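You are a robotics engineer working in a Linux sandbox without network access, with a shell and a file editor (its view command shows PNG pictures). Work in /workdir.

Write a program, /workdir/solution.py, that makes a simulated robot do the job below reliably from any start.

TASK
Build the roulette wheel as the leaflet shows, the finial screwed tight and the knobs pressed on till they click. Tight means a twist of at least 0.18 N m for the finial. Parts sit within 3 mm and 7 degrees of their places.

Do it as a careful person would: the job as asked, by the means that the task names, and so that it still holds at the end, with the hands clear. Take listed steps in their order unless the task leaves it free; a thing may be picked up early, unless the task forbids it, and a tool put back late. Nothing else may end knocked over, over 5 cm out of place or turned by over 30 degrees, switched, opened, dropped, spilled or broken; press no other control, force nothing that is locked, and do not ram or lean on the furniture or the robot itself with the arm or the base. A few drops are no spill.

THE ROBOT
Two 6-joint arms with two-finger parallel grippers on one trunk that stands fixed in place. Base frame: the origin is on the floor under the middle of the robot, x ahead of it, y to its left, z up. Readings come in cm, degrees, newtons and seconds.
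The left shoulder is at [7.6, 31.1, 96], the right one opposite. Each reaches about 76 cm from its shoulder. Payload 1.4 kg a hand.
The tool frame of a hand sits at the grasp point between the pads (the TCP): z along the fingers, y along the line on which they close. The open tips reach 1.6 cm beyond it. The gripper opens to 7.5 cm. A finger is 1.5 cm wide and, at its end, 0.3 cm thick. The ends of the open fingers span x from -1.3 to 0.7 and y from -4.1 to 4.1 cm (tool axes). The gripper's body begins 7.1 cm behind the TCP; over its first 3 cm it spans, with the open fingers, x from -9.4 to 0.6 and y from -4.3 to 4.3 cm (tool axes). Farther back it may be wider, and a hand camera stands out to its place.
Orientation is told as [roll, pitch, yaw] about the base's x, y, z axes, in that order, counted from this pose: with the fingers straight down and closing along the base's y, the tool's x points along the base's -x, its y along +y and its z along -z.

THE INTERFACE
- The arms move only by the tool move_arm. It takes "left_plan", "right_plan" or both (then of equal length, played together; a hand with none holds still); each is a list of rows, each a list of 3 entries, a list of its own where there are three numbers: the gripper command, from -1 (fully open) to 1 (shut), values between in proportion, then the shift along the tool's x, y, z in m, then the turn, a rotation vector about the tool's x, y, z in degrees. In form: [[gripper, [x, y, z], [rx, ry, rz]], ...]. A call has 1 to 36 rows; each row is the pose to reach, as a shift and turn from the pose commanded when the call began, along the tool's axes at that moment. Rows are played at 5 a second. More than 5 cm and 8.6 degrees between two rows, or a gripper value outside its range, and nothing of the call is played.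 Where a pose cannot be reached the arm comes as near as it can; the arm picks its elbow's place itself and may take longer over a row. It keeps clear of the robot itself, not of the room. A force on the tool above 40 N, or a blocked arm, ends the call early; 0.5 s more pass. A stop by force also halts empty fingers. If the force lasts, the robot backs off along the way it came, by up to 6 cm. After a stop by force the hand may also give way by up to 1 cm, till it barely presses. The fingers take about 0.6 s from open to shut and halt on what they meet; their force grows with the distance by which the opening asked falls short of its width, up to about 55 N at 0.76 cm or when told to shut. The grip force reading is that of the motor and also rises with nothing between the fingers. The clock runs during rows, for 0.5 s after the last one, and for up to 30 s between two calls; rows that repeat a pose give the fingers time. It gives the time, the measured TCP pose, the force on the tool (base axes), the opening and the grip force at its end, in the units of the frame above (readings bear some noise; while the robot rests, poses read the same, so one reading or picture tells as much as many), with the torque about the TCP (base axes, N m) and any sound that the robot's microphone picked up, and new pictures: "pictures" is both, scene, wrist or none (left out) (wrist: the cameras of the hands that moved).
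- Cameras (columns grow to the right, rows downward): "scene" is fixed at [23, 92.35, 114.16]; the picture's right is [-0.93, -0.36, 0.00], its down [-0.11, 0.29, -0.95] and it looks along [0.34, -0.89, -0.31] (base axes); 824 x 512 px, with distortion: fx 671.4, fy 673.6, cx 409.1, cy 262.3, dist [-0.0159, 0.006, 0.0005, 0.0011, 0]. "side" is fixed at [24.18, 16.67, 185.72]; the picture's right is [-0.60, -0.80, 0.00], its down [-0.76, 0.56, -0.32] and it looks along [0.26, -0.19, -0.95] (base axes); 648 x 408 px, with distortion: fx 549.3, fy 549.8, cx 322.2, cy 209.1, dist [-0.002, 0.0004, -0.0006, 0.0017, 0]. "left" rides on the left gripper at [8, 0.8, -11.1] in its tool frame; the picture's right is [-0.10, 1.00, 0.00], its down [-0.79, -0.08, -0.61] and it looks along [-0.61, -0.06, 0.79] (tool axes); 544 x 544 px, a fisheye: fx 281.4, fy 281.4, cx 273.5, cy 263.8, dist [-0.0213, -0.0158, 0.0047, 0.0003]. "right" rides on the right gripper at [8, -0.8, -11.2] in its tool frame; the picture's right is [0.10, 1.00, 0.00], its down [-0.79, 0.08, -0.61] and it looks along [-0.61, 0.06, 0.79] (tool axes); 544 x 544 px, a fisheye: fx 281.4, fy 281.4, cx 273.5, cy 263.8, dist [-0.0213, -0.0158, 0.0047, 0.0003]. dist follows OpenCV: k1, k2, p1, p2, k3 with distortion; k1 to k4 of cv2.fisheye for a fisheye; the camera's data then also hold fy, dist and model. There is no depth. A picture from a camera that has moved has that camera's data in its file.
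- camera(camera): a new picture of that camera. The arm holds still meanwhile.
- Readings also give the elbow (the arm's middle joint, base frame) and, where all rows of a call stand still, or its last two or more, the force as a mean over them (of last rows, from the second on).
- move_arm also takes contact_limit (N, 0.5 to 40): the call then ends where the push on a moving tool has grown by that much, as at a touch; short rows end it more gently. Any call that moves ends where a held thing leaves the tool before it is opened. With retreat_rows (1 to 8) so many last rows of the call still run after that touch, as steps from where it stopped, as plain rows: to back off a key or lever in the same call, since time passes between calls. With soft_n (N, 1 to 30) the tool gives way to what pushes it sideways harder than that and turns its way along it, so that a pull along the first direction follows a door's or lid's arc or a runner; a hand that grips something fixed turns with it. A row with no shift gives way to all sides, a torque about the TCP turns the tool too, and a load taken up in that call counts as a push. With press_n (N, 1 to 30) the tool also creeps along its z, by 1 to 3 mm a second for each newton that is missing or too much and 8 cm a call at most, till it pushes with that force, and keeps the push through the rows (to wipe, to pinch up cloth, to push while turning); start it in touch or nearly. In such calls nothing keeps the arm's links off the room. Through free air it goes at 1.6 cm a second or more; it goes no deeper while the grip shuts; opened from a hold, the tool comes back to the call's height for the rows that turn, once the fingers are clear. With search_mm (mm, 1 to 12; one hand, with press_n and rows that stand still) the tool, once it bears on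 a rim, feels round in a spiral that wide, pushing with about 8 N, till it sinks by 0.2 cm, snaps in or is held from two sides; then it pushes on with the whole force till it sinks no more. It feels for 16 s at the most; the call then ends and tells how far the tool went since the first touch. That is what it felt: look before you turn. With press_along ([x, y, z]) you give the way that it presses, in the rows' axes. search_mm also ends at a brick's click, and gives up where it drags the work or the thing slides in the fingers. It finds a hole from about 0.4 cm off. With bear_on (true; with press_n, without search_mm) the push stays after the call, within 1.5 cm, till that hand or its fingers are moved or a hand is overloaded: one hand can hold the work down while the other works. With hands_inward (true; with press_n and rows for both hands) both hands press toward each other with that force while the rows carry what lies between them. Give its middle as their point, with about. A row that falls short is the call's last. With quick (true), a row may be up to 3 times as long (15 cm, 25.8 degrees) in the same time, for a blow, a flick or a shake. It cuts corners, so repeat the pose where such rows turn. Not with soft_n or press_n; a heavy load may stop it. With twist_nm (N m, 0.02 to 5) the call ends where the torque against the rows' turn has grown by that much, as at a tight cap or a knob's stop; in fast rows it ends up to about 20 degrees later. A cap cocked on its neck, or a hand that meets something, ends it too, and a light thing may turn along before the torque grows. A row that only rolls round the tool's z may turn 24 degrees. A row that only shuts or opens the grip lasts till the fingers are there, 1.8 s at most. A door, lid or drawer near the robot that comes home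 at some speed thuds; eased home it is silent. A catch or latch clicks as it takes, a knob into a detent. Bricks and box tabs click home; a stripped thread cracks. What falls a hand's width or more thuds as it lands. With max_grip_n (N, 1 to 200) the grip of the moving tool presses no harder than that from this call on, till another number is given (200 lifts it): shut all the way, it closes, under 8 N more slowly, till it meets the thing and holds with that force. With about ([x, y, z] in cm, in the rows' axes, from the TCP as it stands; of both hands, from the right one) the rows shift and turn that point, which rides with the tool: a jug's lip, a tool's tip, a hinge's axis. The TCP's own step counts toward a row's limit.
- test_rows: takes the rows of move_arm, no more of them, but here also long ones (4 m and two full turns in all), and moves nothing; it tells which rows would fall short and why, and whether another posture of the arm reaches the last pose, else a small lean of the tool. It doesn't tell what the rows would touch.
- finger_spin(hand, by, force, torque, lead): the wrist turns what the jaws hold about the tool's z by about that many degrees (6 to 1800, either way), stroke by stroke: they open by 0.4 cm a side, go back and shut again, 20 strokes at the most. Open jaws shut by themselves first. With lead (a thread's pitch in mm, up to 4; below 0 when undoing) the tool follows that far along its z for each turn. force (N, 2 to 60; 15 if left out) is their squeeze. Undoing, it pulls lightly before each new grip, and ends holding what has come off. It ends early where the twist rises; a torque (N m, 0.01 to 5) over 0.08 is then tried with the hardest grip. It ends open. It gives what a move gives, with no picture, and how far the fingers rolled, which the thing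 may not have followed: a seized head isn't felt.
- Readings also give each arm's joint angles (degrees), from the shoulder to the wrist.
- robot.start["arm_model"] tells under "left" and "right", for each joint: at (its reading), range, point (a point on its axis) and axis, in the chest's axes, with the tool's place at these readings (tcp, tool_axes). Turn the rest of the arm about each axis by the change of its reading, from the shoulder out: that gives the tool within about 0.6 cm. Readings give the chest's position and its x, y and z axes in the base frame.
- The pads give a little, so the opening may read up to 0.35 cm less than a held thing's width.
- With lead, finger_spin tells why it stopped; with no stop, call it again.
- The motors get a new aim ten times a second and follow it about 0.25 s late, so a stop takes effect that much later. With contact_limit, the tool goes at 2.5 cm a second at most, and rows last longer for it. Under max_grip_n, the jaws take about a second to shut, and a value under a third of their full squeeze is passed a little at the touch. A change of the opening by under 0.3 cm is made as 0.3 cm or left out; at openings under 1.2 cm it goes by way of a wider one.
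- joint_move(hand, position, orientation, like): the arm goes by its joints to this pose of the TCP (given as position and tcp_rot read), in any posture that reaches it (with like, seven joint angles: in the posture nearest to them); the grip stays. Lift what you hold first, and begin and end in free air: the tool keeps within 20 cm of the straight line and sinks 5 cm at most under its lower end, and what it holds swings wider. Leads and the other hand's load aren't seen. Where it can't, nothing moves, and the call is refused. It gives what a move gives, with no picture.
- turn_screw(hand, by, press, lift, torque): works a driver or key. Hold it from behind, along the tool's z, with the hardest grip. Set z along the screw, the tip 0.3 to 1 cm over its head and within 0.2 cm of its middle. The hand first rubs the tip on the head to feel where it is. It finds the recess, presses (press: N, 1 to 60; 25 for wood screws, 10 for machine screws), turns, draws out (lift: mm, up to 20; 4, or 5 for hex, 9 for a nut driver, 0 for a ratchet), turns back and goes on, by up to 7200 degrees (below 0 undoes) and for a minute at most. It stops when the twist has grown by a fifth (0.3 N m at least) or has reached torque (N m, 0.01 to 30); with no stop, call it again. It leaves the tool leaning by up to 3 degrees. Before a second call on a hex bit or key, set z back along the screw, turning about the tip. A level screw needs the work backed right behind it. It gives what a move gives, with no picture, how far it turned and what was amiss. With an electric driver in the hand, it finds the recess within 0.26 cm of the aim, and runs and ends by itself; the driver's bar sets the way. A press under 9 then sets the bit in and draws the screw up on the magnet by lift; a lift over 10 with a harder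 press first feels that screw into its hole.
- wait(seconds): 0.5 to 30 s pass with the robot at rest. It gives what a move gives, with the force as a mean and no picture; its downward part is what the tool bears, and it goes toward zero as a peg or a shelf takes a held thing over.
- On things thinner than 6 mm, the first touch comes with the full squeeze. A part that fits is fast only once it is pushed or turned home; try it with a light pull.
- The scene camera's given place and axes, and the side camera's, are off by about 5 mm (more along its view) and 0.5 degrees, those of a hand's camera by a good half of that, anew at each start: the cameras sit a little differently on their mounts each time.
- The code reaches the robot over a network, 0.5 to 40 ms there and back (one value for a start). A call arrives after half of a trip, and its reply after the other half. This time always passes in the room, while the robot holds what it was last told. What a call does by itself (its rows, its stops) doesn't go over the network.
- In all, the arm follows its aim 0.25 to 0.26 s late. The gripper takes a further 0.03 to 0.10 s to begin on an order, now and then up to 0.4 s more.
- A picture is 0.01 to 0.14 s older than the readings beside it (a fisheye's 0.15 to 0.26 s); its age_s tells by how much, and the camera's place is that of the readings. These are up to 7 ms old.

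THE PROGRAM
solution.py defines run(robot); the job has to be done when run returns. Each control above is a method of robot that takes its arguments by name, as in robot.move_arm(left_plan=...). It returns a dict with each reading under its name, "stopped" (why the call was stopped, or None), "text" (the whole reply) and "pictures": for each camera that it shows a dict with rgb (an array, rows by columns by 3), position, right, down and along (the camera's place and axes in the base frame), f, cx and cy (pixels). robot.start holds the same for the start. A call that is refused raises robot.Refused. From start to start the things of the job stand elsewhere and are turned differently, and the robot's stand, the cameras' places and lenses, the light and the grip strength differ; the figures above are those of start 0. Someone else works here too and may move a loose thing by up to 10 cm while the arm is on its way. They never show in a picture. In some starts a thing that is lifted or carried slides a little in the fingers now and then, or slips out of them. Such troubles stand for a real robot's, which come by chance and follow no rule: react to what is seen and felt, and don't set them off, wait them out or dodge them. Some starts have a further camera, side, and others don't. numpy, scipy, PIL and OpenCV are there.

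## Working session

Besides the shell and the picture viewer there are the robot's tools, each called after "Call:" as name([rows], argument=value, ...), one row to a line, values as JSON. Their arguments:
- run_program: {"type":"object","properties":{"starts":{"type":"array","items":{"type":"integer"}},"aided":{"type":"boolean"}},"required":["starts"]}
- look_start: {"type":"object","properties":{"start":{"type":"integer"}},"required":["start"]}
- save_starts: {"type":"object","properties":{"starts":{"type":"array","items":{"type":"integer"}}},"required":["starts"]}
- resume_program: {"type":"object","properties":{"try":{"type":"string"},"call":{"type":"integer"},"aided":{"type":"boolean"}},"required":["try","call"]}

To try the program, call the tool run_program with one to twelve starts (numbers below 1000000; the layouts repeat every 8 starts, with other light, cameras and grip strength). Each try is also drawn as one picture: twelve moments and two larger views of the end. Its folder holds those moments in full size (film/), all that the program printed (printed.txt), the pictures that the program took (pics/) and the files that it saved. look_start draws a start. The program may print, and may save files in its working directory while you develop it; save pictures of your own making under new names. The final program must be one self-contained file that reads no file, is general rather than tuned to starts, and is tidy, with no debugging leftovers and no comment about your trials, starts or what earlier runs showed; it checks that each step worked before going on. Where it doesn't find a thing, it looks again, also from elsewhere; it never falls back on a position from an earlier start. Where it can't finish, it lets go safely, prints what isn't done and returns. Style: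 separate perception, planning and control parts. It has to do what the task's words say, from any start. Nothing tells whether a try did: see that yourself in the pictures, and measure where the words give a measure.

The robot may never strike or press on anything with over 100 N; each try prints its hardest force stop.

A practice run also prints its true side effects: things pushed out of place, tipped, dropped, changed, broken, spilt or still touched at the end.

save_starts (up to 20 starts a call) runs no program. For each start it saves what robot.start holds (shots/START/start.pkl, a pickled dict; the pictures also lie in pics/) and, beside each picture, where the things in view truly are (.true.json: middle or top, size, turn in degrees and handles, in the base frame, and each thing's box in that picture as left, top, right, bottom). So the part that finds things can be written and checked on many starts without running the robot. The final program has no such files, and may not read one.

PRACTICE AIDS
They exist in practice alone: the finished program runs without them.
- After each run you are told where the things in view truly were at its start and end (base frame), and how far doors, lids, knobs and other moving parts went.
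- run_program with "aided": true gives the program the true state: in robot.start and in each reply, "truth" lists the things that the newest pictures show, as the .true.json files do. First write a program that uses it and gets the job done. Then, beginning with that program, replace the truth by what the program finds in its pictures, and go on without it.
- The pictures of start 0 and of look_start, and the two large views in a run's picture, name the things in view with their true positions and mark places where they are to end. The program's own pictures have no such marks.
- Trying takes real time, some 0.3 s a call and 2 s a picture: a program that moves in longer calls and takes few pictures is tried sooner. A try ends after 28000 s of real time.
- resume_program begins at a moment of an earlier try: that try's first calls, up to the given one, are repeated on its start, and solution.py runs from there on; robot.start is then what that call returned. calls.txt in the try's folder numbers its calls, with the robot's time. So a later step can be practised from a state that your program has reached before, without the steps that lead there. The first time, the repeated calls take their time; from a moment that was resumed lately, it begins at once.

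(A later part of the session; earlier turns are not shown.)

```bash
cd /workdir; cat dev/build.sh dev/ed.py dev/tr.sh dev/final.py; cat src/00_head.py src/10_geometry.py src/20_models.py
```

```text
#!/bin/bash
# usage: build.sh [extra code]   (dev build)
cd /workdir; (for f in src/*.py; do cat $f; echo; echo; done; cat dev/tail.py; echo "$1") > solution.py; python -m py_compile solution.py
def sub(p,a,b):
    import glob
    p=glob.glob('/workdir/src/'+p+'*')[0]; s=open(p).read(); assert s.count(a)==1,(p,s.count(a),a); open(p,'w').write(s.replace(a,b))
#!/bin/bash
# usage: tr.sh RUNPREFIX [n]
for r in /workdir/runs/$1_*; do echo "== ${r##*/}"; grep -E "TROUBLE|STOPPED|SHORT|REFUSED|SLID|no shot|END|Traceback|DROP|twists" $r/notes.txt | sed -E 's/ [0-9]+s\]/]/; s/ <.*//' | cut -c1-130 | head -${2:-8}; done
"""builds the final file (no dev hooks) at the given path"""
import glob,re,sys,ast
parts=[open(f).read().strip('\n') for f in sorted(glob.glob('/workdir/src/*.py'))]
s='\n\n\n'.join(parts)+'\n'
s='\n'.join(l for l in s.split('\n') if not re.match(r'\s*(note|mark|keep_dev)\(',l))
s=s.replace(', quiet=False','').replace(', quiet=True','').replace('self.odd = odd =','odd =')
tree=ast.parse(s)
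for w in ('note(','mark(','keep_dev','quiet','sys.','where()'):
    for l in s.split('\n'):
        if re.search(r'(?<![\w.])'+re.escape(w),l): print('LEFT',l)
print('long lines:',sum(len(l)>120 for l in s.split('\n')),'of',s.count('\n'))
names=[n.id for n in ast.walk(tree) if isinstance(n,ast.Name) and isinstance(n.ctx,ast.Load)]+[n.attr for n in ast.walk(tree) if isinstance(n,ast.Attribute) and isinstance(n.ctx,ast.Load)]
defs=[n.name for n in ast.walk(tree) if isinstance(n,(ast.FunctionDef,ast.ClassDef))]+[a.asname or a.name for n in ast.walk(tree) if isinstance(n,(ast.Import,ast.ImportFrom)) for a in n.names]+[n.id for n in ast.walk(tree) if isinstance(n,ast.Name) and isinstance(n.ctx,ast.Store)]+[n.attr for n in ast.walk(tree) if isinstance(n,ast.Attribute) and isinstance(n.ctx,ast.Store)]
print('unused:',sorted({d for d in defs if d not in names and not d.startswith('_')}))
for f in ast.walk(tree):
    if isinstance(f,ast.FunctionDef):
        st={n.id for n in ast.walk(f) if isinstance(n,ast.Name) and isinstance(n.ctx,ast.Store)}|{a.arg for a in f.args.args}; ld={n.id for n in ast.walk(f) if isinstance(n,ast.Name) and isinstance(n.ctx,ast.Load)}
        if st-ld-{'_','self'}: print('unused in',f.name,st-ld-{'_','self'})
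open(sys.argv[1],'w').write(s)
"""Builds the roulette wheel with two arms, guided by the hand cameras.

Lengths are in cm and angles in radians; a pose is a 4 x 4 matrix in the base frame.
The file has five parts: geometry, models, perception, planning and control.
"""
import itertools
import math
import re
from contextlib import suppress
from dataclasses import dataclass, field
from functools import cached_property, lru_cache

import cv2
import numpy as np
from scipy.optimize import linear_sum_assignment
from scipy.spatial import ConvexHull
from scipy.spatial.transform import Rotation

DEG = math.pi / 180
SIDES = ("left", "right")
AHEAD, UP = np.array([1.0, 0.0, 0.0]), np.array([0.0, 0.0, 1.0])


class Trouble(Exception):
    """A step cannot be done as things stand."""
# ======================================================================================
# Geometry
# ======================================================================================

def rot_x(angle):
    c, s = math.cos(angle), math.sin(angle)
    return np.array([[1, 0, 0], [0, c, -s], [0, s, c]])


def rot_y(angle):
    c, s = math.cos(angle), math.sin(angle)
    return np.array([[c, 0, s], [0, 1, 0], [-s, 0, c]])


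def rot_z(angle):
    c, s = math.cos(angle), math.sin(angle)
    return np.array([[c, -s, 0], [s, c, 0], [0, 0, 1]])


def rotation(vector):
    return cv2.Rodrigues(np.asarray(vector, float))[0]


def rotation_vector(matrix):
    cosine = (np.trace(matrix) - 1) / 2
    if cosine < -0.9:
        return Rotation.from_matrix(matrix).as_rotvec()
    axis = np.array([matrix[2, 1] - matrix[1, 2], matrix[0, 2] - matrix[2, 0], matrix[1, 0] - matrix[0, 1]]) / 2
    sine = math.sqrt(axis @ axis)
    return axis * (math.atan2(sine, cosine) / sine) if sine > 1e-12 else axis


def frame(place=(0, 0, 0), axes=None):
    pose = np.eye(4)
    pose[:3, 3] = place
    if axes is not None:
        pose[:3, :3] = axes
    return pose


def upright(place, yaw=0.0):
    return frame(place, rot_z(yaw))


def inverse(pose):
    return frame(-pose[:3, 3] @ pose[:3, :3], pose[:3, :3].T)


def carry(pose, points):
    """Takes points from the pose's own axes to the outer ones."""
    return np.asarray(points) @ pose[:3, :3].T + pose[:3, 3]


def localise(pose, points):
    """Takes points from the outer axes to the pose's own."""
    return (np.asarray(points) - pose[:3, 3]) @ pose[:3, :3]


def nudged(pose, step):
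    """Shifts a pose by step[:3] and turns it about its origin by step[3:], in the outer axes."""
    return frame(pose[:3, 3] + step[:3], rotation(step[3:]) @ pose[:3, :3])


def step_between(start, end):
    return np.concatenate([end[:3, 3] - start[:3, 3], rotation_vector(end[:3, :3] @ start[:3, :3].T)])


def shifted(pose, shift):
    return frame(pose[:3, 3] + shift, pose[:3, :3])


def raised(pose, height):
    return shifted(pose, height * UP)


def swung(pose, centre, angle):
    """Turns a pose about the vertical through a point."""
    return upright(centre, angle) @ shifted(pose, -np.asarray(centre))


def yaw_of(pose):
    return math.atan2(pose[1, 0] - pose[0, 1], pose[0, 0] + pose[1, 1])


def tilt_of(pose):
    return math.acos(min(1.0, max(-1.0, pose[2, 2])))


def wrapped(angle, period=2 * math.pi):
    return (angle + period / 2) % period - period / 2


def heading(vector):
    return math.atan2(vector[1], vector[0])


def direction(angle):
    return np.array([math.cos(angle), math.sin(angle), 0.0])


def length(vector):
    return float(np.linalg.norm(vector))


def unit(vectors):
    return vectors / (np.linalg.norm(vectors, axis=-1, keepdims=True) + 1e-12)


def apart(first, second):
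    """The level distance between two poses."""
    return length(first[:2, 3] - second[:2, 3])


def spread(shift, height, tilt, yaw):
    """The covariance of a pose that is known to within these amounts."""
    return np.diag(np.square([shift, shift, height, tilt, tilt, yaw]))


def spread_in(axes, deviations):
    """The covariance of a pose from its six deviations along and about the given axes."""
    both = np.kron(np.eye(2), axes)
    return both @ np.diag(np.square(deviations)) @ both.T


# ---- solids --------------------------------------------------------------------------
# A solid tells how far points are from it and which lines of sight it cuts, and it gives
# the edges seen from an eye as rows of (point, tangent, colour step across the edge).
# Its lumps are sets of points whose hulls together make up its silhouette, less what
# shows through both ends of its bore.

ANY_STEP = (0, 0, 0)


def edge_rows(points, tangents, step=ANY_STEP):
    rows = np.empty((len(points), 9))
    rows[:, :3], rows[:, 3:6], rows[:, 6:] = points, tangents, step
    return rows


def line_edge(start, end, spacing, step=ANY_STEP):
    start, end = np.asarray(start, float), np.asarray(end, float)
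    count = max(1, round(length(end - start) / spacing) - 1)
    along = np.arange(1, count + 1)[:, None] / (count + 1)
    return edge_rows(start + along * (end - start), unit(end - start), step)


def ring_edge(radius, height, spacing, step=ANY_STEP):
    angles = np.linspace(0, 2 * math.pi, int(np.clip(2 * math.pi * radius / spacing, 8, 140)), endpoint=False)
    c, s = np.cos(angles), np.sin(angles)
    return edge_rows(np.c_[radius * c, radius * s, height + 0 * c], np.c_[-s, c, 0 * c], step)


class Lathe:
    """A solid of revolution. Its outline of (radius, height) runs outward along the bottom.

    rings are the corners of the outline that show as edges, limbs those that show only against
    the background, and flanks the stretches that do so.
    """

    def __init__(self, outline, rings=(), flanks=(), limbs=()):
        self.outline = np.array(outline, float)
        self.rings, self.flanks, self.limbs = rings, flanks, limbs
        self.radius, self.top = self.outline.max(axis=0)
        self.bottom = self.outline[:, 1].min()
        self.cell = 0.02 if self.radius < 4 else 0.04
        self.corners = np.vstack([ring_edge(radius, height, 1.5)[:, :3] for radius, height in self.outline])
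        self.lumps = [np.vstack([ring_edge(radius, height, 0.3 + radius / 8)[:, :3] for radius, height in pair])
                      for pair in zip(self.outline, self.outline[1:]) if pair[1][1] > pair[0][1]]
        self.bore = [ring_edge(radius, height, 0.2)[:, :3] for radius, height in self.outline[[0, -1]] if radius]

    @cached_property
    def grid(self):
        corners = np.round(((self.outline - (0, self.bottom - 1)) / self.cell) * 16).astype(np.int32)
        solid = np.zeros(corners.max(axis=0)[::-1] // 16 + round(1 / self.cell), np.uint8)
        cv2.fillPoly(solid, [corners], 1, shift=4)
        outside, inside = (cv2.distanceTransform(part, cv2.DIST_L2, 0) for part in (1 - solid, solid))
        return (outside - np.maximum(inside - 1, 0)) * self.cell

    def distance(self, points):
        rows, columns = self.grid.shape
        column = np.hypot(points[..., 0], points[..., 1]) / self.cell
        row = (points[..., 2] - self.bottom + 1) / self.cell
        near_column, near_row = np.minimum(column, columns - 1), np.clip(row, 0, rows - 1)
        near = self.grid[(near_row + 0.5).astype(int), (near_column + 0.5).astype(int)]
        beyond = np.hypot(column - near_column, row - near_row) * self.cell
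        return np.where(beyond > 0, np.maximum(np.hypot(near, beyond), beyond + 0.98), near)

    def cuts(self, points, eye, margin):
        rays = eye - points
        far = np.linalg.norm(rays, axis=1)
        rays /= far[:, None]
        half = (self.top - self.bottom) / 2
        offset = points - (0, 0, self.bottom + half)
        middle = -(offset * rays).sum(axis=1)
        chord = np.sqrt(np.maximum(middle ** 2 - (offset ** 2).sum(axis=1) + self.radius ** 2 + half ** 2 + 0.3, 0))
        travelled, far = np.maximum(middle - chord, 0.12), np.minimum(far, middle + chord)
        cut = np.zeros(len(points), bool)
        live = np.flatnonzero(travelled < far)
        for _ in range(40):
            if not len(live):
                break
            free = self.distance(points[live] + travelled[live, None] * rays[live]) - margin
            cut[live] = free < 0
            travelled[live] += np.maximum(free, 0.1)
            live = live[(free >= 0) & (travelled[live] < far[live])]
        return cut

    def edges(self, eye, spacing):
        found = [ring_edge(*self.outline[index], spacing) for index in self.rings]
        for index in self.limbs:
            rows = ring_edge(*self.outline[index], spacing)
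            out = unit(rows[:, :2]) @ eye[:2] - self.outline[index, 0]
            facing = [rise * out > run * (eye[2] - rows[:, 2])
                      for run, rise in np.diff(self.outline[index - 1:index + 2], axis=0)]
            found.append(rows[facing[0] != facing[1]])
        for index in self.flanks:
            (low_r, low_z), (high_r, high_z) = self.outline[index:index + 2]
            cosine = (low_r + (high_r - low_r) * (eye[2] - low_z) / (high_z - low_z)) / (length(eye[:2]) + 1e-9)
            if abs(cosine) < 0.9:
                for side in (-1, 1):
                    out = direction(heading(eye) + side * math.acos(cosine))
                    found.append(line_edge(low_r * out + low_z * UP, high_r * out + high_z * UP, spacing))
        return found


class Convex:
    """The hull of some corners; lines are the pairs of corners that show as edges."""

    def __init__(self, corners, lines=()):
        self.corners, self.lines = np.array(corners, float), lines
        self.planes = np.unique(ConvexHull(self.corners).equations.round(6), axis=0)
        self.box, self.lumps, self.bore = (self.corners.min(axis=0), self.corners.max(axis=0)), [self.corners], []

    def distance(self, points):
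        beyond = np.linalg.norm(points - np.clip(points, *self.box), axis=-1)
        faces = (points @ self.planes[:, :3].T + self.planes[:, 3]).max(axis=-1)
        return np.where(faces > 0, np.maximum(faces, beyond), faces)

    def cuts(self, points, eye, margin):
        here = points @ self.planes[:, :3].T + self.planes[:, 3] - margin
        there = self.planes[:, :3] @ eye + self.planes[:, 3] - margin
        crossing = here / (here - there + 1e-12)
        enter = np.where(here > 0, np.where(there > 0, np.inf, crossing), 0).max(axis=1)
        leave = np.where((here <= 0) & (there > 0), crossing, 1).min(axis=1)
        return enter < leave

    def edges(self, eye, spacing):
        return [line_edge(self.corners[a], self.corners[b], spacing) for a, b in self.lines]


def box(xs, ys, zs, lines=()):
    return Convex(list(itertools.product(xs, ys, zs)), lines)


class Shape:
    """A thing made of placed solids; marks(spacing) gives further edges on its surface."""

    def __init__(self, solids, marks=None):
        self.solids = [item if isinstance(item, tuple) else (item, np.eye(4)) for item in solids]
        self.marks = marks
        self.corners = np.vstack([carry(place, solid.corners) for solid, place in self.solids])
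        self.lumps = [carry(place, lump) for solid, place in self.solids for lump in solid.lumps]
        self.bore = self.solids[0][0].bore
        self.extent = np.linalg.norm(self.corners, axis=1).max()

    def distance(self, points):
        return np.min([solid.distance(localise(place, points)) for solid, place in self.solids], axis=0)

    def cuts(self, points, eye, margin):
        return np.any([solid.cuts(localise(place, points), localise(place, eye), margin)
                       for solid, place in self.solids], axis=0)

    def edges(self, eye, spacing):
        """The edges that the shape itself does not hide from the eye."""
        found = list(self.marks(spacing)) if self.marks else []
        for solid, place in self.solids:
            for rows in solid.edges(localise(place, eye), spacing):
                found.append(edge_rows(carry(place, rows[:, :3]), rows[:, 3:6] @ place[:3, :3].T, rows[:, 6:]))
        rows = np.vstack(found)
        return rows[~self.cuts(rows[:, :3], eye, -0.015)]
# ======================================================================================
# Models of the parts and of the robot. A part's origin is the middle of its underside.
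# ======================================================================================

SLOT_RADIUS, SLOT_HEIGHT = 11.0, 3.93
SLOTS = [upright(SLOT_RADIUS * direction(k * 45 * DEG) + SLOT_HEIGHT * UP, (45 * k + 90 * (1 - k % 2)) * DEG)
         for k in range(8)]
DEFLECTOR_SEATS = tuple(raised(slot, -0.93) for slot in SLOTS)
PINS = [4.55 * direction(k * 90 * DEG) for k in range(4)]
KNOB_SEATS = tuple(upright(pin + 0.5 * UP) for pin in PINS)


def rectangle_edges(place, half_length, half_width, spacing, step=ANY_STEP):
    corners = carry(place, np.array([[1, 1, 0], [-1, 1, 0], [-1, -1, 0], [1, -1, 0]]) * (half_length, half_width, 0))
    return [line_edge(a, b, spacing, step) for a, b in zip(corners, np.roll(corners, -1, axis=0))]


def bowl_rings(spacing):
    return [ring_edge(9.37, 3.58, spacing, (1, 0, 0.5)), ring_edge(12.66, 4.03, spacing, (-1, 0, -1)),
            ring_edge(14.18, 5.71, 2 * spacing, (1, 0, 1)), ring_edge(14.71, 5.71, 2 * spacing, (-1, 0, -1))]


def bowl_slots(spacing):
    return [edge for slot in SLOTS for edge in
            rectangle_edges(raised(slot, 0.04), 0.6, 0.3, min(spacing, 0.2), (1, 0, 0))
            + rectangle_edges(raised(slot, 0.04), 0.95, 0.61, min(spacing, 0.3))]


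BOWL_BODY = Lathe([(0, 0), (15.15, 0), (15.15, 5.3), (14.8, 5.65), (14.0, 5.65), (12.7, 3.98), (9.4, 3.54),
                   (9.4, 1.1), (0.6, 1.1), (0.6, 4.0), (0.4, 4.3), (0, 4.3)])
BOWL = Shape([BOWL_BODY], bowl_rings)


def deflector(body_lines, peg_lines):
    """A six-sided body with a ridge, on a peg."""
    rim = (1.3, 0), (0.45, 0.6), (-0.45, 0.6), (-1.3, 0), (-0.45, -0.6), (0.45, -0.6)
    corners = [(x, y, z) for z in (0.89, 1.57) for x, y in rim] + [(0.4, 0, 1.95), (-0.4, 0, 1.95)]
    top_lines = [(6 + k, 6 + (k + 1) % 6) for k in range(6)]
    top_lines += [(12, 13), (12, 6), (12, 7), (12, 11), (13, 8), (13, 9), (13, 10)]
    return Shape([Convex(corners, top_lines + body_lines), box((-0.55, 0.55), (-0.25, 0.25), (0, 0.9), peg_lines)])


DEFLECTOR = deflector([], [])
DEFLECTOR_ALL_ROUND = deflector([(k, other) for k in range(6) for other in ((k + 1) % 6, k + 6)],
                                [(0, 2), (2, 6), (6, 4), (4, 0), (0, 1), (2, 3), (4, 5), (6, 7)])

BEARING = Shape([Lathe([(0.64, 0), (1.6, 0), (1.6, 1.0), (0.64, 1.0)], rings=(1, 2, 3), flanks=(1,))],
                lambda spacing: [ring_edge(1.35, 1.01, spacing, (0, 0, 1)), ring_edge(0.94, 1.01, spacing, (0, 0, -1))])

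ROTOR = Shape([Lathe([(0, 0), (9.05, 0), (9.05, 1.3), (5.48, 1.52), (1.53, 2.58), (1.53, 4.37), (0.35, 4.37),
                      (0.35, 9.15), (0.39, 9.15), (0.39, 9.97), (0.28, 10.1), (0, 10.1)],
                     rings=(2, 4, 5, 10), flanks=(4, 6, 8))],
              lambda spacing: [ring_edge(5.48, 1.53, spacing, (-1, 0, -1))])

TURRET = Shape([Lathe([(0.42, 0), (1.6, 0), (1.6, 0.35), (1.18, 0.66), (0.96, 2.8), (1.2, 3.0), (1.2, 3.4), (0.42, 3.4)],
                      rings=(1, 2, 3, 6, 7), flanks=(3, 5))])

CROSS = Shape([Lathe([(0.51, 0), (1.2, 0), (1.2, 1.17), (0.51, 1.17)], rings=(1, 2, 3), flanks=(1,))]
              + [(solid, upright(pin, heading(pin))) for pin in PINS for solid in (
                  box((-3.4, -0.55), (-0.265, 0.265), (0.03, 0.49), [(1, 5), (3, 7), (0, 4), (2, 6)]),
                  Lathe([(0, 0), (0.565, 0), (0.565, 0.5), (0.21, 0.5), (0.21, 1.33), (0, 1.33)],
                        rings=(1, 2, 4), flanks=(3,)))])

FINIAL = Shape([Lathe([(0, 0), (1.3, 0), (1.3, 1.36), (0.3, 2.15), (0.57, 2.76), (0.18, 3.4), (0, 3.4)],
                      rings=(1, 2, 5), flanks=(1, 2, 4), limbs=(4,))])

KNOB = Shape([Lathe([(0, 0), (0.745, 0), (0.75, 1.11), (0.665, 1.5), (0.36, 1.8), (0, 1.8)],
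                    rings=(1,), flanks=(1, 2, 3), limbs=(2, 3, 4))])

TRAY_HOLES = [upright((x, y, 1.0)) for x in (-6.9, -2.3, 2.3, 6.9) for y in (-2.5, 2.5)]
TRAY = Shape([box((-8.8, 8.8), (-4.2, 4.2), (0, 1.59), [(1, 3), (3, 7), (7, 5), (5, 1), (0, 2), (2, 6), (6, 4), (4, 0)])])
OVERSIZE = Shape([Lathe([(0, 0), (2.6, 0), (2.6, 3.4), (0, 3.4)])])


@lru_cache(maxsize=32)
def bowl_shapes(filled):
    """The bowl with deflectors in the numbered slots: without its rings, and with them."""
    solids = [BOWL_BODY] + [(DEFLECTOR.solids[0][0], DEFLECTOR_SEATS[slot]) for slot in filled]
    return Shape(solids, bowl_slots), Shape(solids, lambda spacing: bowl_rings(spacing) + bowl_slots(spacing))


@lru_cache(maxsize=8)
def cross_with_knobs(pins):
    return Shape(CROSS.solids + [(KNOB.solids[0][0], KNOB_SEATS[pin]) for pin in pins])


@dataclass(eq=False)
class Kind:
    """A kind of part, how it is gripped, and where it belongs.

    It is gripped across width, with the finger tips at tip_height over its origin; the opening then
    reads gap. Its seats count from a part of the kind base, and it first meets that part entry above them.
    Its weight is in N. Once fallen, it lies turned by one of its falls and is gripped at the height waist.
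    """
    name: str
    shape: Shape
    width: float = 0.0
    gap: float = 0.0
    tip_height: float = 0.0
    base: "Kind" = None
    seats: tuple = ()
    entry: float = 0.0
    weight: float = 0.0
    falls: tuple = ()
    waist: float = 0.0

    @property
    def opening(self):
        return self.width + 1.4

    @property
    def height(self):
        return self.shape.corners[:, 2].max()

    def resting(self, point, axes):
        """Its pose when, turned to some axes, it rests on a level surface with its waist over a point."""
        return frame(point - axes[:, 2] * (self.waist, self.waist, 0) - (self.shape.corners @ axes[2]).min() * UP, axes)


def on_axis(height):
    return (upright(height * UP),)


def rolled(*angles):
    return tuple(rot_x(angle * DEG) for angle in angles)


A_BOWL, A_TRAY, A_STRANGER = Kind("bowl", BOWL), Kind("tray", TRAY), Kind("stranger", TURRET)
A_DEFLECTOR = Kind("deflector", DEFLECTOR, 1.2, 1.07, 1.07, A_BOWL, DEFLECTOR_SEATS, 0.93, 0.1,
                   (*rolled(90, 149, 68, 25), rot_y(49 * DEG)), 1.23)
A_BEARING = Kind("bearing", BEARING, 3.2, 2.87, 0.2, A_BOWL, on_axis(1.0), 3.3, 0.4, rolled(90), 0.9)
A_ROTOR = Kind("rotor", ROTOR, 0.7, 0.7, 6.3, A_BOWL, on_axis(2.0), 2.3, 4.35)
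A_TURRET = Kind("turret", TURRET, 2.4, 2.06, 1.2, A_ROTOR, on_axis(4.4), 5.7, 0.9, rolled(98), 3.0)
A_CROSS = Kind("cross", CROSS, 2.4, 2.15, 0.25, A_ROTOR, on_axis(7.8), 2.3, 0.7)
A_FINIAL = Kind("finial", FINIAL, 2.6, 2.45, 0.3, A_ROTOR, on_axis(9.7), 0.4, 0.55, rolled(90), 0.9)
A_KNOB = Kind("knob", KNOB, 1.5, 1.39, 0.3, A_CROSS, KNOB_SEATS, 0.83, 0.1, rolled(90), 0.85)
LEAFLET_ORDER = (A_DEFLECTOR, A_BEARING, A_ROTOR, A_TURRET, A_CROSS, A_FINIAL, A_KNOB)
SMALL_KINDS = (A_BEARING, A_TURRET, A_FINIAL, A_KNOB)

FINIAL_TIGHT, THREAD_PITCH = 9.0, 0.125
ROTOR_PIVOT, ROTOR_PLAY = 1.6, 4.4 * DEG


@dataclass(eq=False)
class Thing:
    """A thing, or a seat for one. Its place counts from the thing that it is on, if any."""
    kind: Kind
    place: np.ndarray
    on: "Thing" = None

    @property
    def pose(self):
        return self.place if self.on is None else self.on.pose @ self.place

    @property
    def point(self):
        return self.pose[:3, 3]

    @property
    def root(self):
        return self if self.on is None else self.on.root

    @property
    def looks(self):
        """Its shape with the edges that tell most: of a deflector in a hole, those on top."""
        return DEFLECTOR_ALL_ROUND if self.kind is A_DEFLECTOR and self.on is None else self.kind.shape

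    @property
    def fallen(self):
        return tilt_of(self.place) > 3 * DEG

    @property
    def underside(self):
        return carry(self.pose, self.kind.shape.corners)[:, 2].min()

    def found_at(self, pose):
        """Takes over a measured pose; what the thing is on shifts with it."""
        if self.fallen:
            self.place = pose
        else:
            self.root.place = shifted(self.root.place, pose[:3, 3] - self.point)
            self.place = swung(self.place, self.place[:3, 3], yaw_of(pose) - yaw_of(self.pose))


# ---- the hand, in the tool's axes ------------------------------------------------------

OPEN, FINGER_FRONT, FINGER_TIP = 7.5, 0.55, 1.65
FINGER_BACK = [(0.334, 1.37), (0.555, 0.17), (0.73, -0.93), (1.027, -1.73), (1.53, -2.93), (2.19, -4.53)]


def finger_slant(z):
    return -0.58 - 0.89 * (FINGER_TIP - z)


def finger_piece(side, sections):
    return Convex([(x, side * y, z) for z, thickness in sections
                   for x in (FINGER_FRONT, finger_slant(z)) for y in (0.03, 0.03 + thickness)])


FINGER_PIECES = [(side, finger_piece(side, sections)) for side in (-1, 1)
                 for sections in ([(FINGER_TIP, 0.3), (-0.8, 0.735)], [(-0.8, 0.735), (-6.5, 3.0)])]


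def fingers(gap):
    return Shape([(piece, frame((0, side * gap / 2, 0))) for side, piece in FINGER_PIECES])


class FingerLines:
    """The outline of the open fingers as their own camera sees it."""

    def __init__(self, gap):
        self.gap = gap

    def edges(self, eye, spacing):
        found = []
        for side in (-1, 1):
            back = [(FINGER_FRONT + 0.02, y, z) for y, z in FINGER_BACK]
            lines = [(a, b, spacing) for a, b in zip(back, back[1:])]
            lines += [((-1.24, 0.06, 1.27), (-3.36, 0.06, -1.83), spacing),
                      ((FINGER_FRONT, 0.06, 0.9), (FINGER_FRONT, 0.06, -4.1), spacing),
                      ((FINGER_FRONT, 0.08, FINGER_TIP), (FINGER_FRONT, 0.28, FINGER_TIP), 0.05)]
            for *ends, pace in lines:
                found.append(line_edge(*(np.add(ends, (0, self.gap / 2, 0)) * (1, side, 1)), pace))
        return np.vstack(found)


@lru_cache(maxsize=64)
def hand_balls(gap):
    """Balls (x, y, z, radius) that cover the hand, its camera and the camera's bracket."""
    balls = [(x, side * (gap / 2 + y), z, 0.03 + 0.06 * (FINGER_TIP - z))
             for thickness, z in [(0.3, FINGER_TIP), (0.43, 0.9), *FINGER_BACK[1:], (2.15, -6.5)]
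             for x in np.linspace(finger_slant(z), FINGER_FRONT, 3 if z > -2 else 5)
             for y in ((0.1, thickness) if z > -1 else (thickness,)) for side in (-1, 1)]
    balls += [(x, y, -8.6, 2.0) for x in (-8.2, -5.6, -3.0, -0.6) for y in (-3.0, 0, 3.0)]
    balls += [(8, y, -11.1, 1.9) for y in (-0.8, 0.8)]
    return np.array(balls + [(5, 0, -13, 2), (1.5, 0, -14, 2), (-4.4, 0, -12, 3.6), (-4.4, 0, -16.6, 4.2)])


# ---- the arm ---------------------------------------------------------------------------

UPPER_ARM, FOREARM, WRIST_LINK = 26.4, np.array([24.5, 0.0, 6.0]), 7.4
SHOULDER_OUT, HAND_OFFSET = 2.0, np.array([4.4, 0.0, 16.63])
FLANGE_TO_TOOL = np.array([[0.0, 0, 1], [0, 1, 0], [-1, 0, 0]])
HAND_DOWN = np.diag([-1.0, 1, -1])
JOINT_LOW = np.array([-140, -40, -70, -86, -86, -116]) * DEG
JOINT_HIGH = np.array([140, 116, 83, 86, 86, 116]) * DEG
STIFFNESS, MOST_GIVE = np.array([80, 80, 80, 10, 10, 10.0]), 8.0
PLATE = Shape([box((-8, 16), (-42, 42), (79, 85.2))])
PLATE_IN_SIGHT = (Shape([box((-8, 15.8), (-42, 42), (80, 86.3))]), np.eye(4), 0.45)
PLATE_AT_WORST = box((-8, 17.8), (-42, 42), (84, 87))


def hand_axes(yaw, lean=0.0):
    """Fingers down and closing across the yaw, their tips leaning out along it."""
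    return rot_z(yaw) @ rot_y(-lean) @ HAND_DOWN


def hand_yaw(pose):
    return heading(pose[:3, 1]) - math.pi / 2


def hand_lean(pose):
    return math.atan2(pose[:3, 2] @ direction(hand_yaw(pose)), -pose[2, 2])


def plate_gap(reading):
    """How far the robot takes a hand to be from its shoulder plate; it reckons with open fingers."""
    balls = hand_balls(OPEN)
    return (PLATE.distance(carry(reading, balls[:, :3])) - balls[:, 3]).min() if reading[0, 3] < 34 else np.inf


def behind_plate(eye, point):
    """Whether the shoulder plate, whose place is not well known, may hide a point."""
    return PLATE_AT_WORST.cuts(point[None], eye, 0.3)[0]


def arm_points(base, joints):
    """The shoulder, elbow, pitch joint and wrist, and the tool's axes."""
    swing = rot_z(joints[0])
    shoulder = base + swing[:, 0] * SHOULDER_OUT
    elbow = shoulder + swing @ rot_y(joints[1])[:, 2] * UPPER_ARM
    pitch = elbow + swing @ rot_y(joints[1] + joints[2]) @ FOREARM
    axes = swing @ rot_y(joints[1] + joints[2] + joints[3])
    wrist = pitch + axes[:, 0] * WRIST_LINK
    return shoulder, elbow, pitch, wrist, axes @ rot_z(joints[4]) @ rot_x(joints[5]) @ FLANGE_TO_TOOL


def tool_pose(base, joints):
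    *_, wrist, axes = arm_points(base, joints)
    return frame(wrist + axes @ HAND_OFFSET, axes)


def joints_for(base, pose, stretch=False):
    """The joint angles, elbow up, that put the tool at a pose; if it is too far, None or the stretched arm."""
    wrist = pose[:3, 3] - pose[:3, :3] @ HAND_OFFSET - base
    swing = heading(wrist)
    axes = rot_z(-swing) @ pose[:3, :3] @ FLANGE_TO_TOOL.T
    pitch = math.atan2(-axes[2, 0], axes[0, 0])
    out = math.hypot(wrist[0], wrist[1]) - SHOULDER_OUT - WRIST_LINK * math.cos(pitch)
    up = wrist[2] + WRIST_LINK * math.sin(pitch)
    forearm = math.hypot(FOREARM[0], FOREARM[2])
    cosine = (out ** 2 + up ** 2 - UPPER_ARM ** 2 - forearm ** 2) / (2 * UPPER_ARM * forearm)
    if abs(cosine) > 1 and not stretch:
        return None
    bend = math.acos(min(1.0, max(-1.0, cosine)))
    shoulder = math.atan2(out, up) - math.atan2(forearm * math.sin(bend), UPPER_ARM + forearm * cosine)
    elbow = bend - math.atan2(FOREARM[0], FOREARM[2])
    return np.array([swing, shoulder, elbow, pitch - shoulder - elbow,
                     math.asin(min(1.0, max(-1.0, axes[1, 0]))), math.atan2(-axes[1, 2], axes[1, 1])])


def upper_arm_balls(base, joints):
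    return np.c_[np.linspace(*arm_points(base, joints)[:2], 7), [6.2] * 7]


def arm_balls(base, joints):
    """Balls that cover the forearm and the wrist with its motor."""
    _, elbow, pitch, wrist, _ = arm_points(base, joints)
    outward = (rot_z(joints[0]) @ rot_y(joints[1:4].sum()))[:, 2]
    centres = [*np.linspace(elbow, pitch, 6), wrist + 3.5 * outward, wrist + 7 * outward]
    return np.c_[centres, [4.5] * 6 + [4, 4]]
```

```bash
cd /workdir; cat src/30_vision.py src/35_calibration.py
```

```text
# ======================================================================================
# Perception
# ======================================================================================

NEAR_EDGE = 16.0


@dataclass
class Cloth:
    """The table top as one camera sees it."""
    hue: np.ndarray
    height: float


class View:
    """A picture of a hand's fisheye camera; pose is where that camera is believed to be."""

    ORIENTATIONS = 8

    def __init__(self, picture, pose):
        self.rgb, self.pose = picture["rgb"], pose
        self.focal = np.array([picture["f"], picture.get("fy", picture["f"])])
        self.centre = np.array([picture["cx"], picture["cy"]])
        self.lens = np.array(picture["dist"], float)
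        self.hand, self.blockers, self.cloth = None, [], None

    @property
    def eye(self):
        return self.pose[:3, 3]

    def _bend(self, angle):
        square = np.minimum(angle * angle, 2.5)
        return 1 + square * (self.lens[0] + square * (self.lens[1] + square * (self.lens[2] + square * self.lens[3])))

    def project(self, points):
        local = localise(self.pose, points)
        across = np.hypot(local[..., 0], local[..., 1]) + 1e-12
        angle = np.arctan2(across, local[..., 2])
        return local[..., :2] * (angle * self._bend(angle) / across)[..., None] * self.focal + self.centre

    def rays(self, pixels):
        offset = (np.asarray(pixels, float) - self.centre) / self.focal
        bent = np.linalg.norm(offset, axis=-1) + 1e-12
        angle = bent
        for _ in range(6):
            angle = bent / self._bend(angle)
        local = np.concatenate([offset * (np.sin(angle) / bent)[..., None], np.cos(angle)[..., None]], axis=-1)
        return local @ self.pose[:3, :3].T

    def on_level(self, pixels, height):
        rays = self.rays(pixels)
        return self.eye + rays * ((height - self.eye[2]) / np.minimum(rays[..., 2], -0.02))[..., None]

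    def shows(self, points, blockers=()):
        """Which points lie in the picture, above the hand's body and behind no blocker."""
        pixels = self.project(points)
        offset = pixels - self.centre
        seen = (np.linalg.norm(offset, axis=1) < 1.02 * self.focal[0]) & (offset[:, 1] < 0.3 * self.focal[1])
        seen &= (pixels > 4).all(axis=1) & (pixels[:, 0] < self.rgb.shape[1] - 5)
        for shape, pose, margin in itertools.chain(self.blockers, blockers):
            if seen.any():
                seen[seen] = ~shape.cuts(localise(pose, points[seen]), localise(pose, self.eye), margin)
        return seen

    @cached_property
    def tones(self):
        """Lightness, redness and yellowness, each relative to the brightness round about."""
        smooth = cv2.GaussianBlur(self.rgb.astype(np.float32), (0, 0), 0.6)
        mix = np.float32([[1 / 3, 1 / 3, 1 / 3], [1.5, -1.5, 0], [0.75, 0.75, -1.5]])
        return cv2.transform(smooth, mix), cv2.GaussianBlur(smooth.mean(axis=2), (0, 0), 3) + 12

    def structure(self, blur):
        """The squared slopes of the tones at each pixel: their sum, and two numbers that tell their direction."""
        tones, level = self.tones
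        across, down = (cv2.Sobel(tones, cv2.CV_32F, *order, scale=1 / 8) / level[..., None]
                        for order in ((1, 0), (0, 1)))
        parts = across ** 2 + down ** 2, across ** 2 - down ** 2, 2 * across * down
        return cv2.GaussianBlur(np.dstack([part.sum(axis=2) for part in parts]), (0, 0), blur)

    @cached_property
    def edge_maps(self):
        """For each orientation, from 0 to 255, how surely an edge with that normal passes by each pixel."""
        _, uneven, skew = cv2.split(self.structure(0.7))
        size = np.hypot(uneven, skew) + 1e-9
        strength = size / (size + 0.05 ** 2)
        strength *= np.sqrt(size / cv2.dilate(size, np.ones((5, 5), np.uint8)))
        angles = np.arange(self.ORIENTATIONS) * 2 * math.pi / self.ORIENTATIONS
        return np.array([np.uint8(255 * strength * np.maximum((uneven * math.cos(a) + skew * math.sin(a)) / size, 0) ** 3)
                         for a in angles])

    def hues(self):
        """Red and blue relative to green, and green itself, all as logarithms."""
        logs = np.log(cv2.GaussianBlur(self.rgb.astype(np.float32), (0, 0), 0.9) + 8)
        return cv2.transform(logs, np.float32([[1, -1, 0], [0, -1, 1], [0, 1, 0]]))

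    @cached_property
    def oddness(self):
        """From 0 to 1, how unlike the table top round about each pixel is."""
        hues = self.hues()
        coarse = cv2.resize(hues, None, fx=0.25, fy=0.25, interpolation=cv2.INTER_AREA)
        ground = self.on_level(4 * np.dstack(np.meshgrid(*map(np.arange, coarse.shape[1::-1]))) + 1.5, self.cloth.height)
        plain = (ground[..., 0] > NEAR_EDGE) & (np.linalg.norm(ground - self.eye, axis=2) < 70)
        plain[plain] = self.shows(ground[plain])
        usual = np.float32([*self.cloth.hue, 0])
        for _ in range(4):
            like = plain * np.exp(-np.square(coarse[..., :2] - usual[:2]).sum(axis=2) / 0.012) + 1e-12
            usual = (like[..., None] * coarse).sum(axis=(0, 1)) / like.sum()
            usual[:2] = np.clip(usual[:2], self.cloth.hue - 0.08, self.cloth.hue + 0.08)
        like = plain * np.exp(-np.square(coarse[..., :2] - usual[:2]).sum(axis=2) / 0.025)
        local = cv2.GaussianBlur(like[..., None] * coarse, (0, 0), 5) + 0.02 * usual
        local /= cv2.GaussianBlur(like, (0, 0), 5)[..., None] + 0.02
        local[..., :2] = np.clip(local[..., :2], usual[:2] - 0.07, usual[:2] + 0.07)
        change = hues - cv2.resize(local, hues.shape[1::-1])
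        far = np.square(change[..., :2] / 0.13).sum(axis=2) + np.square(np.maximum(change[..., 2], 0) / 0.35)
        return np.float32(far ** 2 / (1 + far ** 2))

    def crossings(self, pixels, normals, steps, reach):
        """The offsets and strengths of the four strongest edges along each normal."""
        pace = 0.5 if reach < 6 else 1.0
        offsets = np.arange(-reach - 1, reach + 1.01, pace)
        line = pixels[:, None] + normals[:, None] * offsets[:, None]
        sideways = 1.2 * normals[:, None, ::-1] * (-1, 1)
        tones, level = self.tones
        profile = sum(sample(tones, line + k * sideways) for k in (-1, 0, 1)) / 3
        slope = (profile[:, 2:] - profile[:, :-2]) / (2 * pace)
        strength = np.linalg.norm(slope, axis=2) * ((slope * steps[:, None]).sum(axis=2) >= 0)
        before, peak, after = strength[:, :-2], strength[:, 1:-1], strength[:, 2:]
        places = offsets[2:-2] + pace * 0.5 * (before - after) / np.minimum(before - 2 * peak + after, -1e-9)
        peak = peak * ((peak > before) & (peak >= after)) / sample(level, line[:, 2:-2])
        best = np.argsort(-peak, axis=1)[:, :4]
        return np.take_along_axis(places, best, 1), np.take_along_axis(peak, best, 1)


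def sample(image, pixels, blend=cv2.INTER_CUBIC):
    pixels = pixels.astype(np.float32)
    return cv2.remap(image, pixels[..., 0], pixels[..., 1], blend, borderMode=cv2.BORDER_REPLICATE)


class Outline:
    """The edges of a shape at a pose as they would show in a view."""

    def __init__(self, view, shape, pose, blockers=()):
        spacing = 3.0 * length(view.eye - pose[:3, 3]) / view.focal[0]
        rows = shape.edges(localise(pose, view.eye), spacing)
        points = carry(pose, rows[:, :3])
        seen = view.shows(points, blockers)
        self.share = seen.mean()
        self.view, self.pose, self.rows, self.points = view, pose, rows[seen], points[seen]
        self.pixels = view.project(self.points)
        tangents = unit(view.project(self.points + 0.01 * self.rows[:, 3:6] @ pose[:3, :3].T) - self.pixels)
        self.normals = tangents[:, ::-1] * (-1, 1)

    def __len__(self):
        return len(self.points)

    def slopes(self):
        """How each pixel moves with a nudge of the pose: an array of points x 2 x 6."""
        by_shift = np.stack([self.view.project(self.points + 1e-3 * axis) - self.pixels for axis in np.eye(3)], 2) * 1e3
        lever = (self.points - self.pose[:3, 3])[:, None]
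        return np.concatenate([by_shift, np.cross(lever, by_shift)], axis=2)

    def best_shift(self, reach):
        """The shift in the picture at which the outline lies best on edges, and how well."""
        maps, count = self.view.edge_maps, View.ORIENTATIONS
        kinds = np.round(np.arctan2(self.normals[:, 1], self.normals[:, 0]) / math.pi * count).astype(int) % count
        total = np.zeros((2 * reach + 1,) * 2, np.float32)
        for kind, (u, v) in zip(kinds, np.round(self.pixels).astype(int) - reach):
            patch = maps[kind, max(v, 0):v + len(total), max(u, 0):u + len(total)]
            top, left = max(-v, 0), max(-u, 0)
            total[top:top + patch.shape[0], left:left + patch.shape[1]] += patch
        total = cv2.GaussianBlur(total, (0, 0), 0.8) / (255 * len(self))
        offsets = np.arange(-reach, reach + 1)
        total *= 1 - 0.1 * (offsets ** 2 + offsets[:, None] ** 2) / reach ** 2
        v, u = np.unravel_index(total.argmax(), total.shape)
        return np.array([u - reach, v - reach], float), float(total[v, u])


@dataclass
class Match:
    """A shape fitted to a picture. score is the share of its visible edges that were found."""
    pose: np.ndarray
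    score: float = 0.0
    share: float = 0.0
    information: np.ndarray = field(default_factory=lambda: np.zeros((6, 6)))
    outline: Outline = None
    weights: np.ndarray = None
    errors: np.ndarray = None


def search(view, shape, pose, doubt, blockers=(), yaws=(0.0,)):
    """Slides and turns the outline over the picture, as far as the doubt allows."""
    best = Match(pose)
    for yaw in yaws:
        outline = Outline(view, shape, nudged(pose, [0, 0, 0, 0, 0, yaw]), blockers)
        if len(outline) < 8:
            continue
        slope = outline.slopes().mean(axis=0)[:, :3]
        blur = slope @ doubt[:3, :3] @ slope.T
        shift, score = outline.best_shift(int(np.clip(2.5 * math.sqrt(np.linalg.eigvalsh(blur)[1]), 3, 70)))
        if score > best.score:
            best = Match(shifted(outline.pose, doubt[:3, :3] @ slope.T @ np.linalg.solve(blur, shift)), score)
    return best


def refine(view, shape, pose, doubt, blockers=(), expected=None, reaches=(5, 3, 2)):
    """Draws the outline onto the nearest edges; the doubt is about the expected pose."""
    expected = pose if expected is None else expected
    prior = np.linalg.inv(doubt)
    for reach in reaches:
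        outline = Outline(view, shape, pose, blockers)
        if len(outline) < 8:
            return Match(pose)
        slopes = np.einsum("nk,nkj->nj", outline.normals, outline.slopes())
        offsets, strengths = view.crossings(outline.pixels, outline.normals, outline.rows[:, 6:], reach)
        trust = strengths ** 2.5 / (strengths ** 2 + 0.05 ** 2) / np.sqrt(strengths.max(axis=1, keepdims=True) + 1e-9)
        pull, step = prior @ step_between(pose, expected), np.zeros(6)
        for width in np.geomspace(0.5 * reach, max(0.6, 0.2 * reach), 8):
            errors = offsets - (slopes @ step)[:, None]
            weights = trust * np.exp(-0.5 * (errors / width) ** 2)
            weights /= weights.sum(axis=1, keepdims=True) + 0.15
            weighted = slopes.T * (0.6 / width ** 2)
            information = (weighted * weights.sum(axis=1)) @ slopes
            step = np.linalg.solve(information + prior, weighted @ (weights * offsets).sum(axis=1) + pull)
        pose = nudged(pose, step)
    found = weights.sum(axis=1)
    errors = (weights * offsets).sum(axis=1) / (found + 1e-9)
    return Match(pose, float(found.mean() / 0.87), outline.share, information, outline, found, errors)


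def locate(view, shape, expected, doubt, blockers=(), yaws=(0.0,)):
    rough = search(view, shape, expected, doubt, blockers, yaws)
    return refine(view, shape, rough.pose, doubt, blockers, expected) if rough.score else rough
# ---- where the hands truly are -------------------------------------------------------

class ArmModel:
    """Turns an arm's readings into the true pose of its hand and camera, and back."""

    # Joint offsets, joint gains, sag of three joints, three link lengths, tool shift, base shift.
    DEVIATIONS = np.concatenate([[3 * DEG] * 6, [0.007] * 6, [0.6 * DEG] * 3, [0.008] * 3, [0.1] * 3, [0.2] * 3])

    def __init__(self, base, mount, lens):
        self.base, self.mount, self.lens = base, mount, lens
        self.errors = np.zeros(len(self.DEVIATIONS))
        self.cloth = None

    def hand(self, joints, errors=None):
        offsets, gains, sag, stretch, tool, base = np.split(self.errors if errors is None else errors,
                                                            (6, 12, 15, 18, 21))
        true = joints + offsets + gains * joints
        true[1:4] += sag * (math.sin(joints[1]), math.cos(joints[1] + joints[2]), math.cos(joints[1:4].sum()))
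        *points, axes = arm_points(self.base + base, true)
        return frame(points[-1] + stretch @ np.diff(points, axis=0) + axes @ (HAND_OFFSET + tool), axes)

    def eye(self, hand):
        return carry(hand, self.mount[:3, 3])

    def joints(self, pose):
        """The readings at which the hand is truly at a pose; None if it is out of reach."""
        wanted = joints = joints_for(self.base, pose)
        for _ in range(3):
            reached = None if joints is None else joints_for(self.base, self.hand(joints))
            if reached is None:
                return None
            joints = joints + wanted - reached
        return joints

    def strain(self, joints, force, point):
        """The give of the joints when the hand pushes on a point with a force in N."""
        pose = self.hand(joints)
        slopes = np.array([step_between(pose, self.hand(joints + 1e-5 * axis)) for axis in np.eye(6)]) * 1e5
        return slopes @ np.r_[force, np.cross(point - pose[:3, 3], force)] / 100 / STIFFNESS

    def strength(self, pose, point):
        """How hard the hand can press down on a point before the robot takes the arm for blocked."""
        joints = self.joints(pose)
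        aim = self.hand(joints + self.strain(joints, -10 * UP, point))
        return 10 * MOST_GIVE / length(aim[:3, 3] - pose[:3, 3])

    def sight_fingers(self, shots):
        """Finds the camera's true place on the hand from pictures of the fingers."""
        doubt = spread(0.35, 0.35, 0.25 * DEG, 0.25 * DEG)
        prior = np.linalg.inv(doubt)
        matches = [locate(View(shot.picture, self.mount), FingerLines(shot.gap), np.eye(4), doubt) for shot in shots]
        matches = [match for match in matches if match.score > 0.55]
        if not matches:
            raise Trouble("a hand camera does not show its fingers")
        steps = np.array([step_between(np.eye(4), match.pose) for match in matches])
        usual = np.argsort(np.linalg.norm(steps - np.median(steps, axis=0), axis=1))[:max(1, len(steps) * 4 // 5)]
        total = prior + sum(matches[k].information for k in usual)
        step = np.linalg.solve(total, sum((matches[k].information + prior) @ steps[k] for k in usual))
        self.mount = inverse(nudged(np.eye(4), step)) @ self.mount


@dataclass
class Shot:
    """A picture with the readings beside it."""
    model: ArmModel
    picture: dict
    joints: np.ndarray
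    gap: float
    load: tuple = None

    def view(self, past_load=True):
        """The picture at the camera's true pose; what the hand holds may count as hiding what is behind it."""
        hand = self.model.hand(self.joints)
        view = View(self.picture, hand @ self.model.mount)
        view.hand, view.blockers = hand, [(fingers(self.gap), hand, 0.08), PLATE_IN_SIGHT]
        if self.load and past_load:
            view.blockers.append((self.load[0], hand @ self.load[1], 0.08))
        view.cloth = self.model.cloth
        return view


class Sighting:
    """The bowl as one shot shows it, relative to the hand."""

    NOISE = spread(0.06, 0.04, 0.12 * DEG, 0.16 * DEG)

    def __init__(self, shot, view, match):
        self.model, self.joints = shot.model, shot.joints
        self.hand_in_bowl = inverse(match.pose) @ view.hand
        to_hand = np.eye(6)
        to_hand[:3, 3:] = np.cross(np.eye(3), view.hand[:3, 3] - match.pose[:3, 3]).T
        own = np.linalg.inv(match.information / 5 + np.linalg.inv(spread(3, 3, 0.2, 0.2)))
        self.weight = np.linalg.inv(np.linalg.cholesky(to_hand @ own @ to_hand.T + self.NOISE))
        self.bowl = match.pose


@dataclass
class Calibration:
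    errors: dict
    bowls: list
    misfits: list
    cost: float


def calibrate(sightings, stands):
    """Fits the arms' errors so that the bowl stands still and level.

    stands numbers, for each sighting, the place where the bowl then stood. Gives the errors
    of each arm, the bowl's pose at each stand, and how badly each sighting fits.
    """
    models = list(dict.fromkeys(sighting.model for sighting in sightings))
    size, deviations = len(ArmModel.DEVIATIONS), ArmModel.DEVIATIONS
    first = [sightings[stands.index(stand)].bowl for stand in range(max(stands) + 1)]
    values = np.concatenate([model.errors / deviations for model in models]
                            + [[*bowl[:2, 3], yaw_of(bowl)] for bowl in first] + [[first[0][2, 3]]])
    free = size * len(models)
    prior = np.where(np.arange(len(values)) < free, 1.0, 1e-6)

    def misfit(sighting, own):
        hand = sighting.model.hand(sighting.joints, own[:size] * deviations)
        x, y, yaw, height = own[size:]
        seen = yaw_of(sighting.bowl)
        bowl = upright((x, y, height), seen + wrapped(yaw - seen, 90 * DEG))
        return sighting.weight @ step_between(hand, bowl @ sighting.hand_in_bowl)

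    for attempt in range(4):
        normal, pull, misfits = np.diag(prior), -prior * values * (prior == 1), []
        for sighting, stand in zip(sightings, stands):
            used = np.r_[size * models.index(sighting.model) + np.arange(size), free + 3 * stand + np.arange(3), -1]
            errors = misfit(sighting, values[used])
            slopes = np.array([misfit(sighting, values[used] + 1e-4 * axis) - errors for axis in np.eye(len(used))]) * 1e4
            weight = 1 / (1 + errors @ errors / 25) if attempt else 1
            normal[np.ix_(used, used)] += weight * slopes @ slopes.T
            pull[used] -= weight * slopes @ errors
            misfits.append(length(errors))
        values = values + np.linalg.solve(normal, pull)
    bowls = [upright((x, y, values[-1]), yaw) for x, y, yaw in values[free:-1].reshape(-1, 3)]
    errors = {model: values[size * k:size * (k + 1)] * deviations for k, model in enumerate(models)}
    cost = values[:free] @ values[:free] + 25 * np.log1p(np.square(misfits) / 25).sum()
    return Calibration(errors, bowls, misfits, cost)


def calibrate_allowing_a_move(sightings):
    """As calibrate; if the sightings disagree, the bowl may have been moved between two of them."""
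    count = len(sightings)
    still = calibrate(sightings, [0] * count)
    if max(still.misfits) < 6:
        return still
    moved = [calibrate(sightings, [0] * first + [1] * (count - first)) for first in range(1, count)]
    return min([still] + moved, key=lambda result: result.cost + 20 * len(result.bowls))


# ---- finding the bowl ----------------------------------------------------------------

def spot_bowl(view):
    """Seeks the bowl's light ring anywhere in a view, at any depth; gives its rough pose."""
    half, pace = 150, 0.012
    steps = np.arange(-half, half + 1) * pace
    rays = np.dstack([*np.meshgrid(steps, steps), -np.ones((len(steps),) * 2)])
    points = view.eye + 30 * rays
    seen = view.shows(points[::3, ::3].reshape(-1, 3)).reshape(points[::3, ::3].shape[:2]).astype(np.uint8)
    seen = cv2.erode(cv2.resize(seen, rays.shape[:2]), np.ones((5, 5), np.uint8))
    tones, level = (sample(image, view.project(points), cv2.INTER_LINEAR) for image in view.tones)
    warmth = cv2.GaussianBlur((tones[..., 0] + 0.7 * tones[..., 2]) / (level + 10), (0, 0), 1)
    slopes = [cv2.Sobel(warmth, cv2.CV_32F, *order, scale=1 / 8) for order in ((1, 0), (0, 1))]
    slopes = [part * seen / (np.hypot(*slopes) + 0.04) for part in slopes]
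    best = (0.0, None)
    for depth in np.geomspace(17, 48, 28):
        inner, outer = 9.37 / (depth + 0.45) / pace, 12.66 / depth / pace
        x, y = np.meshgrid(*[np.arange(-int(outer) - 3, int(outer) + 4, dtype=np.float32)] * 2)
        radius = np.hypot(x, y) + 1e-6
        rings = (np.exp(-(radius - inner) ** 2 / 3) / inner - np.exp(-(radius - outer) ** 2 / 3) / outer) / (38 * radius)
        score = sum(cv2.filter2D(part, -1, (rings * axis).astype(np.float32), borderType=cv2.BORDER_CONSTANT)
                    for part, axis in zip(slopes, (x, y)))
        at = np.unravel_index(score.argmax(), score.shape)
        if score[at] > best[0]:
            best = (score[at], upright(view.eye + depth * rays[at] - 4.03 * UP))
    return best


def fit_bowl(view, filled, expected, doubt, blockers=(), yaw_known=True):
    """Fits the bowl by its rings first and then by its slots, of which some may be filled."""
    slots, whole = bowl_shapes(filled)
    rough = search(view, BOWL, expected, doubt, blockers)
    pose = refine(view, BOWL, rough.pose, doubt, blockers, expected, (10, 5, 3)).pose
    turns = np.arange(-6, 7, 1.5) if yaw_known else np.arange(-45, 45, 1.5)
    outlines = [Outline(view, slots, pose @ upright((0, 0, 0), turn * DEG), blockers) for turn in turns]
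    pose = max(outlines, key=lambda outline: outline.best_shift(2)[1] if len(outline) else 0).pose
    return refine(view, whole, pose, doubt, blockers, reaches=(4, 2.5, 2))


def sight_bowl(shot, expected=None, filled=()):
    """The bowl in a shot, near where it is expected or else anywhere; None if it does not show well."""
    view, doubt = shot.view(), spread(1.5, 1.5, 4 * DEG, 0.5)
    yaw = 0.0 if expected is None else yaw_of(expected)
    for pose in [expected, None][expected is None:]:
        pose = spot_bowl(view)[1] if pose is None else pose
        if pose is not None:
            match = fit_bowl(view, filled, upright(pose[:3, 3], yaw), doubt, yaw_known=False)
            near = length(view.eye - match.pose[:3, 3]) < 60
            if match.score > 0.75 and match.share > 0.3 and near and tilt_of(match.pose) < 11 * DEG:
                return Sighting(shot, view, match)
    return None
```

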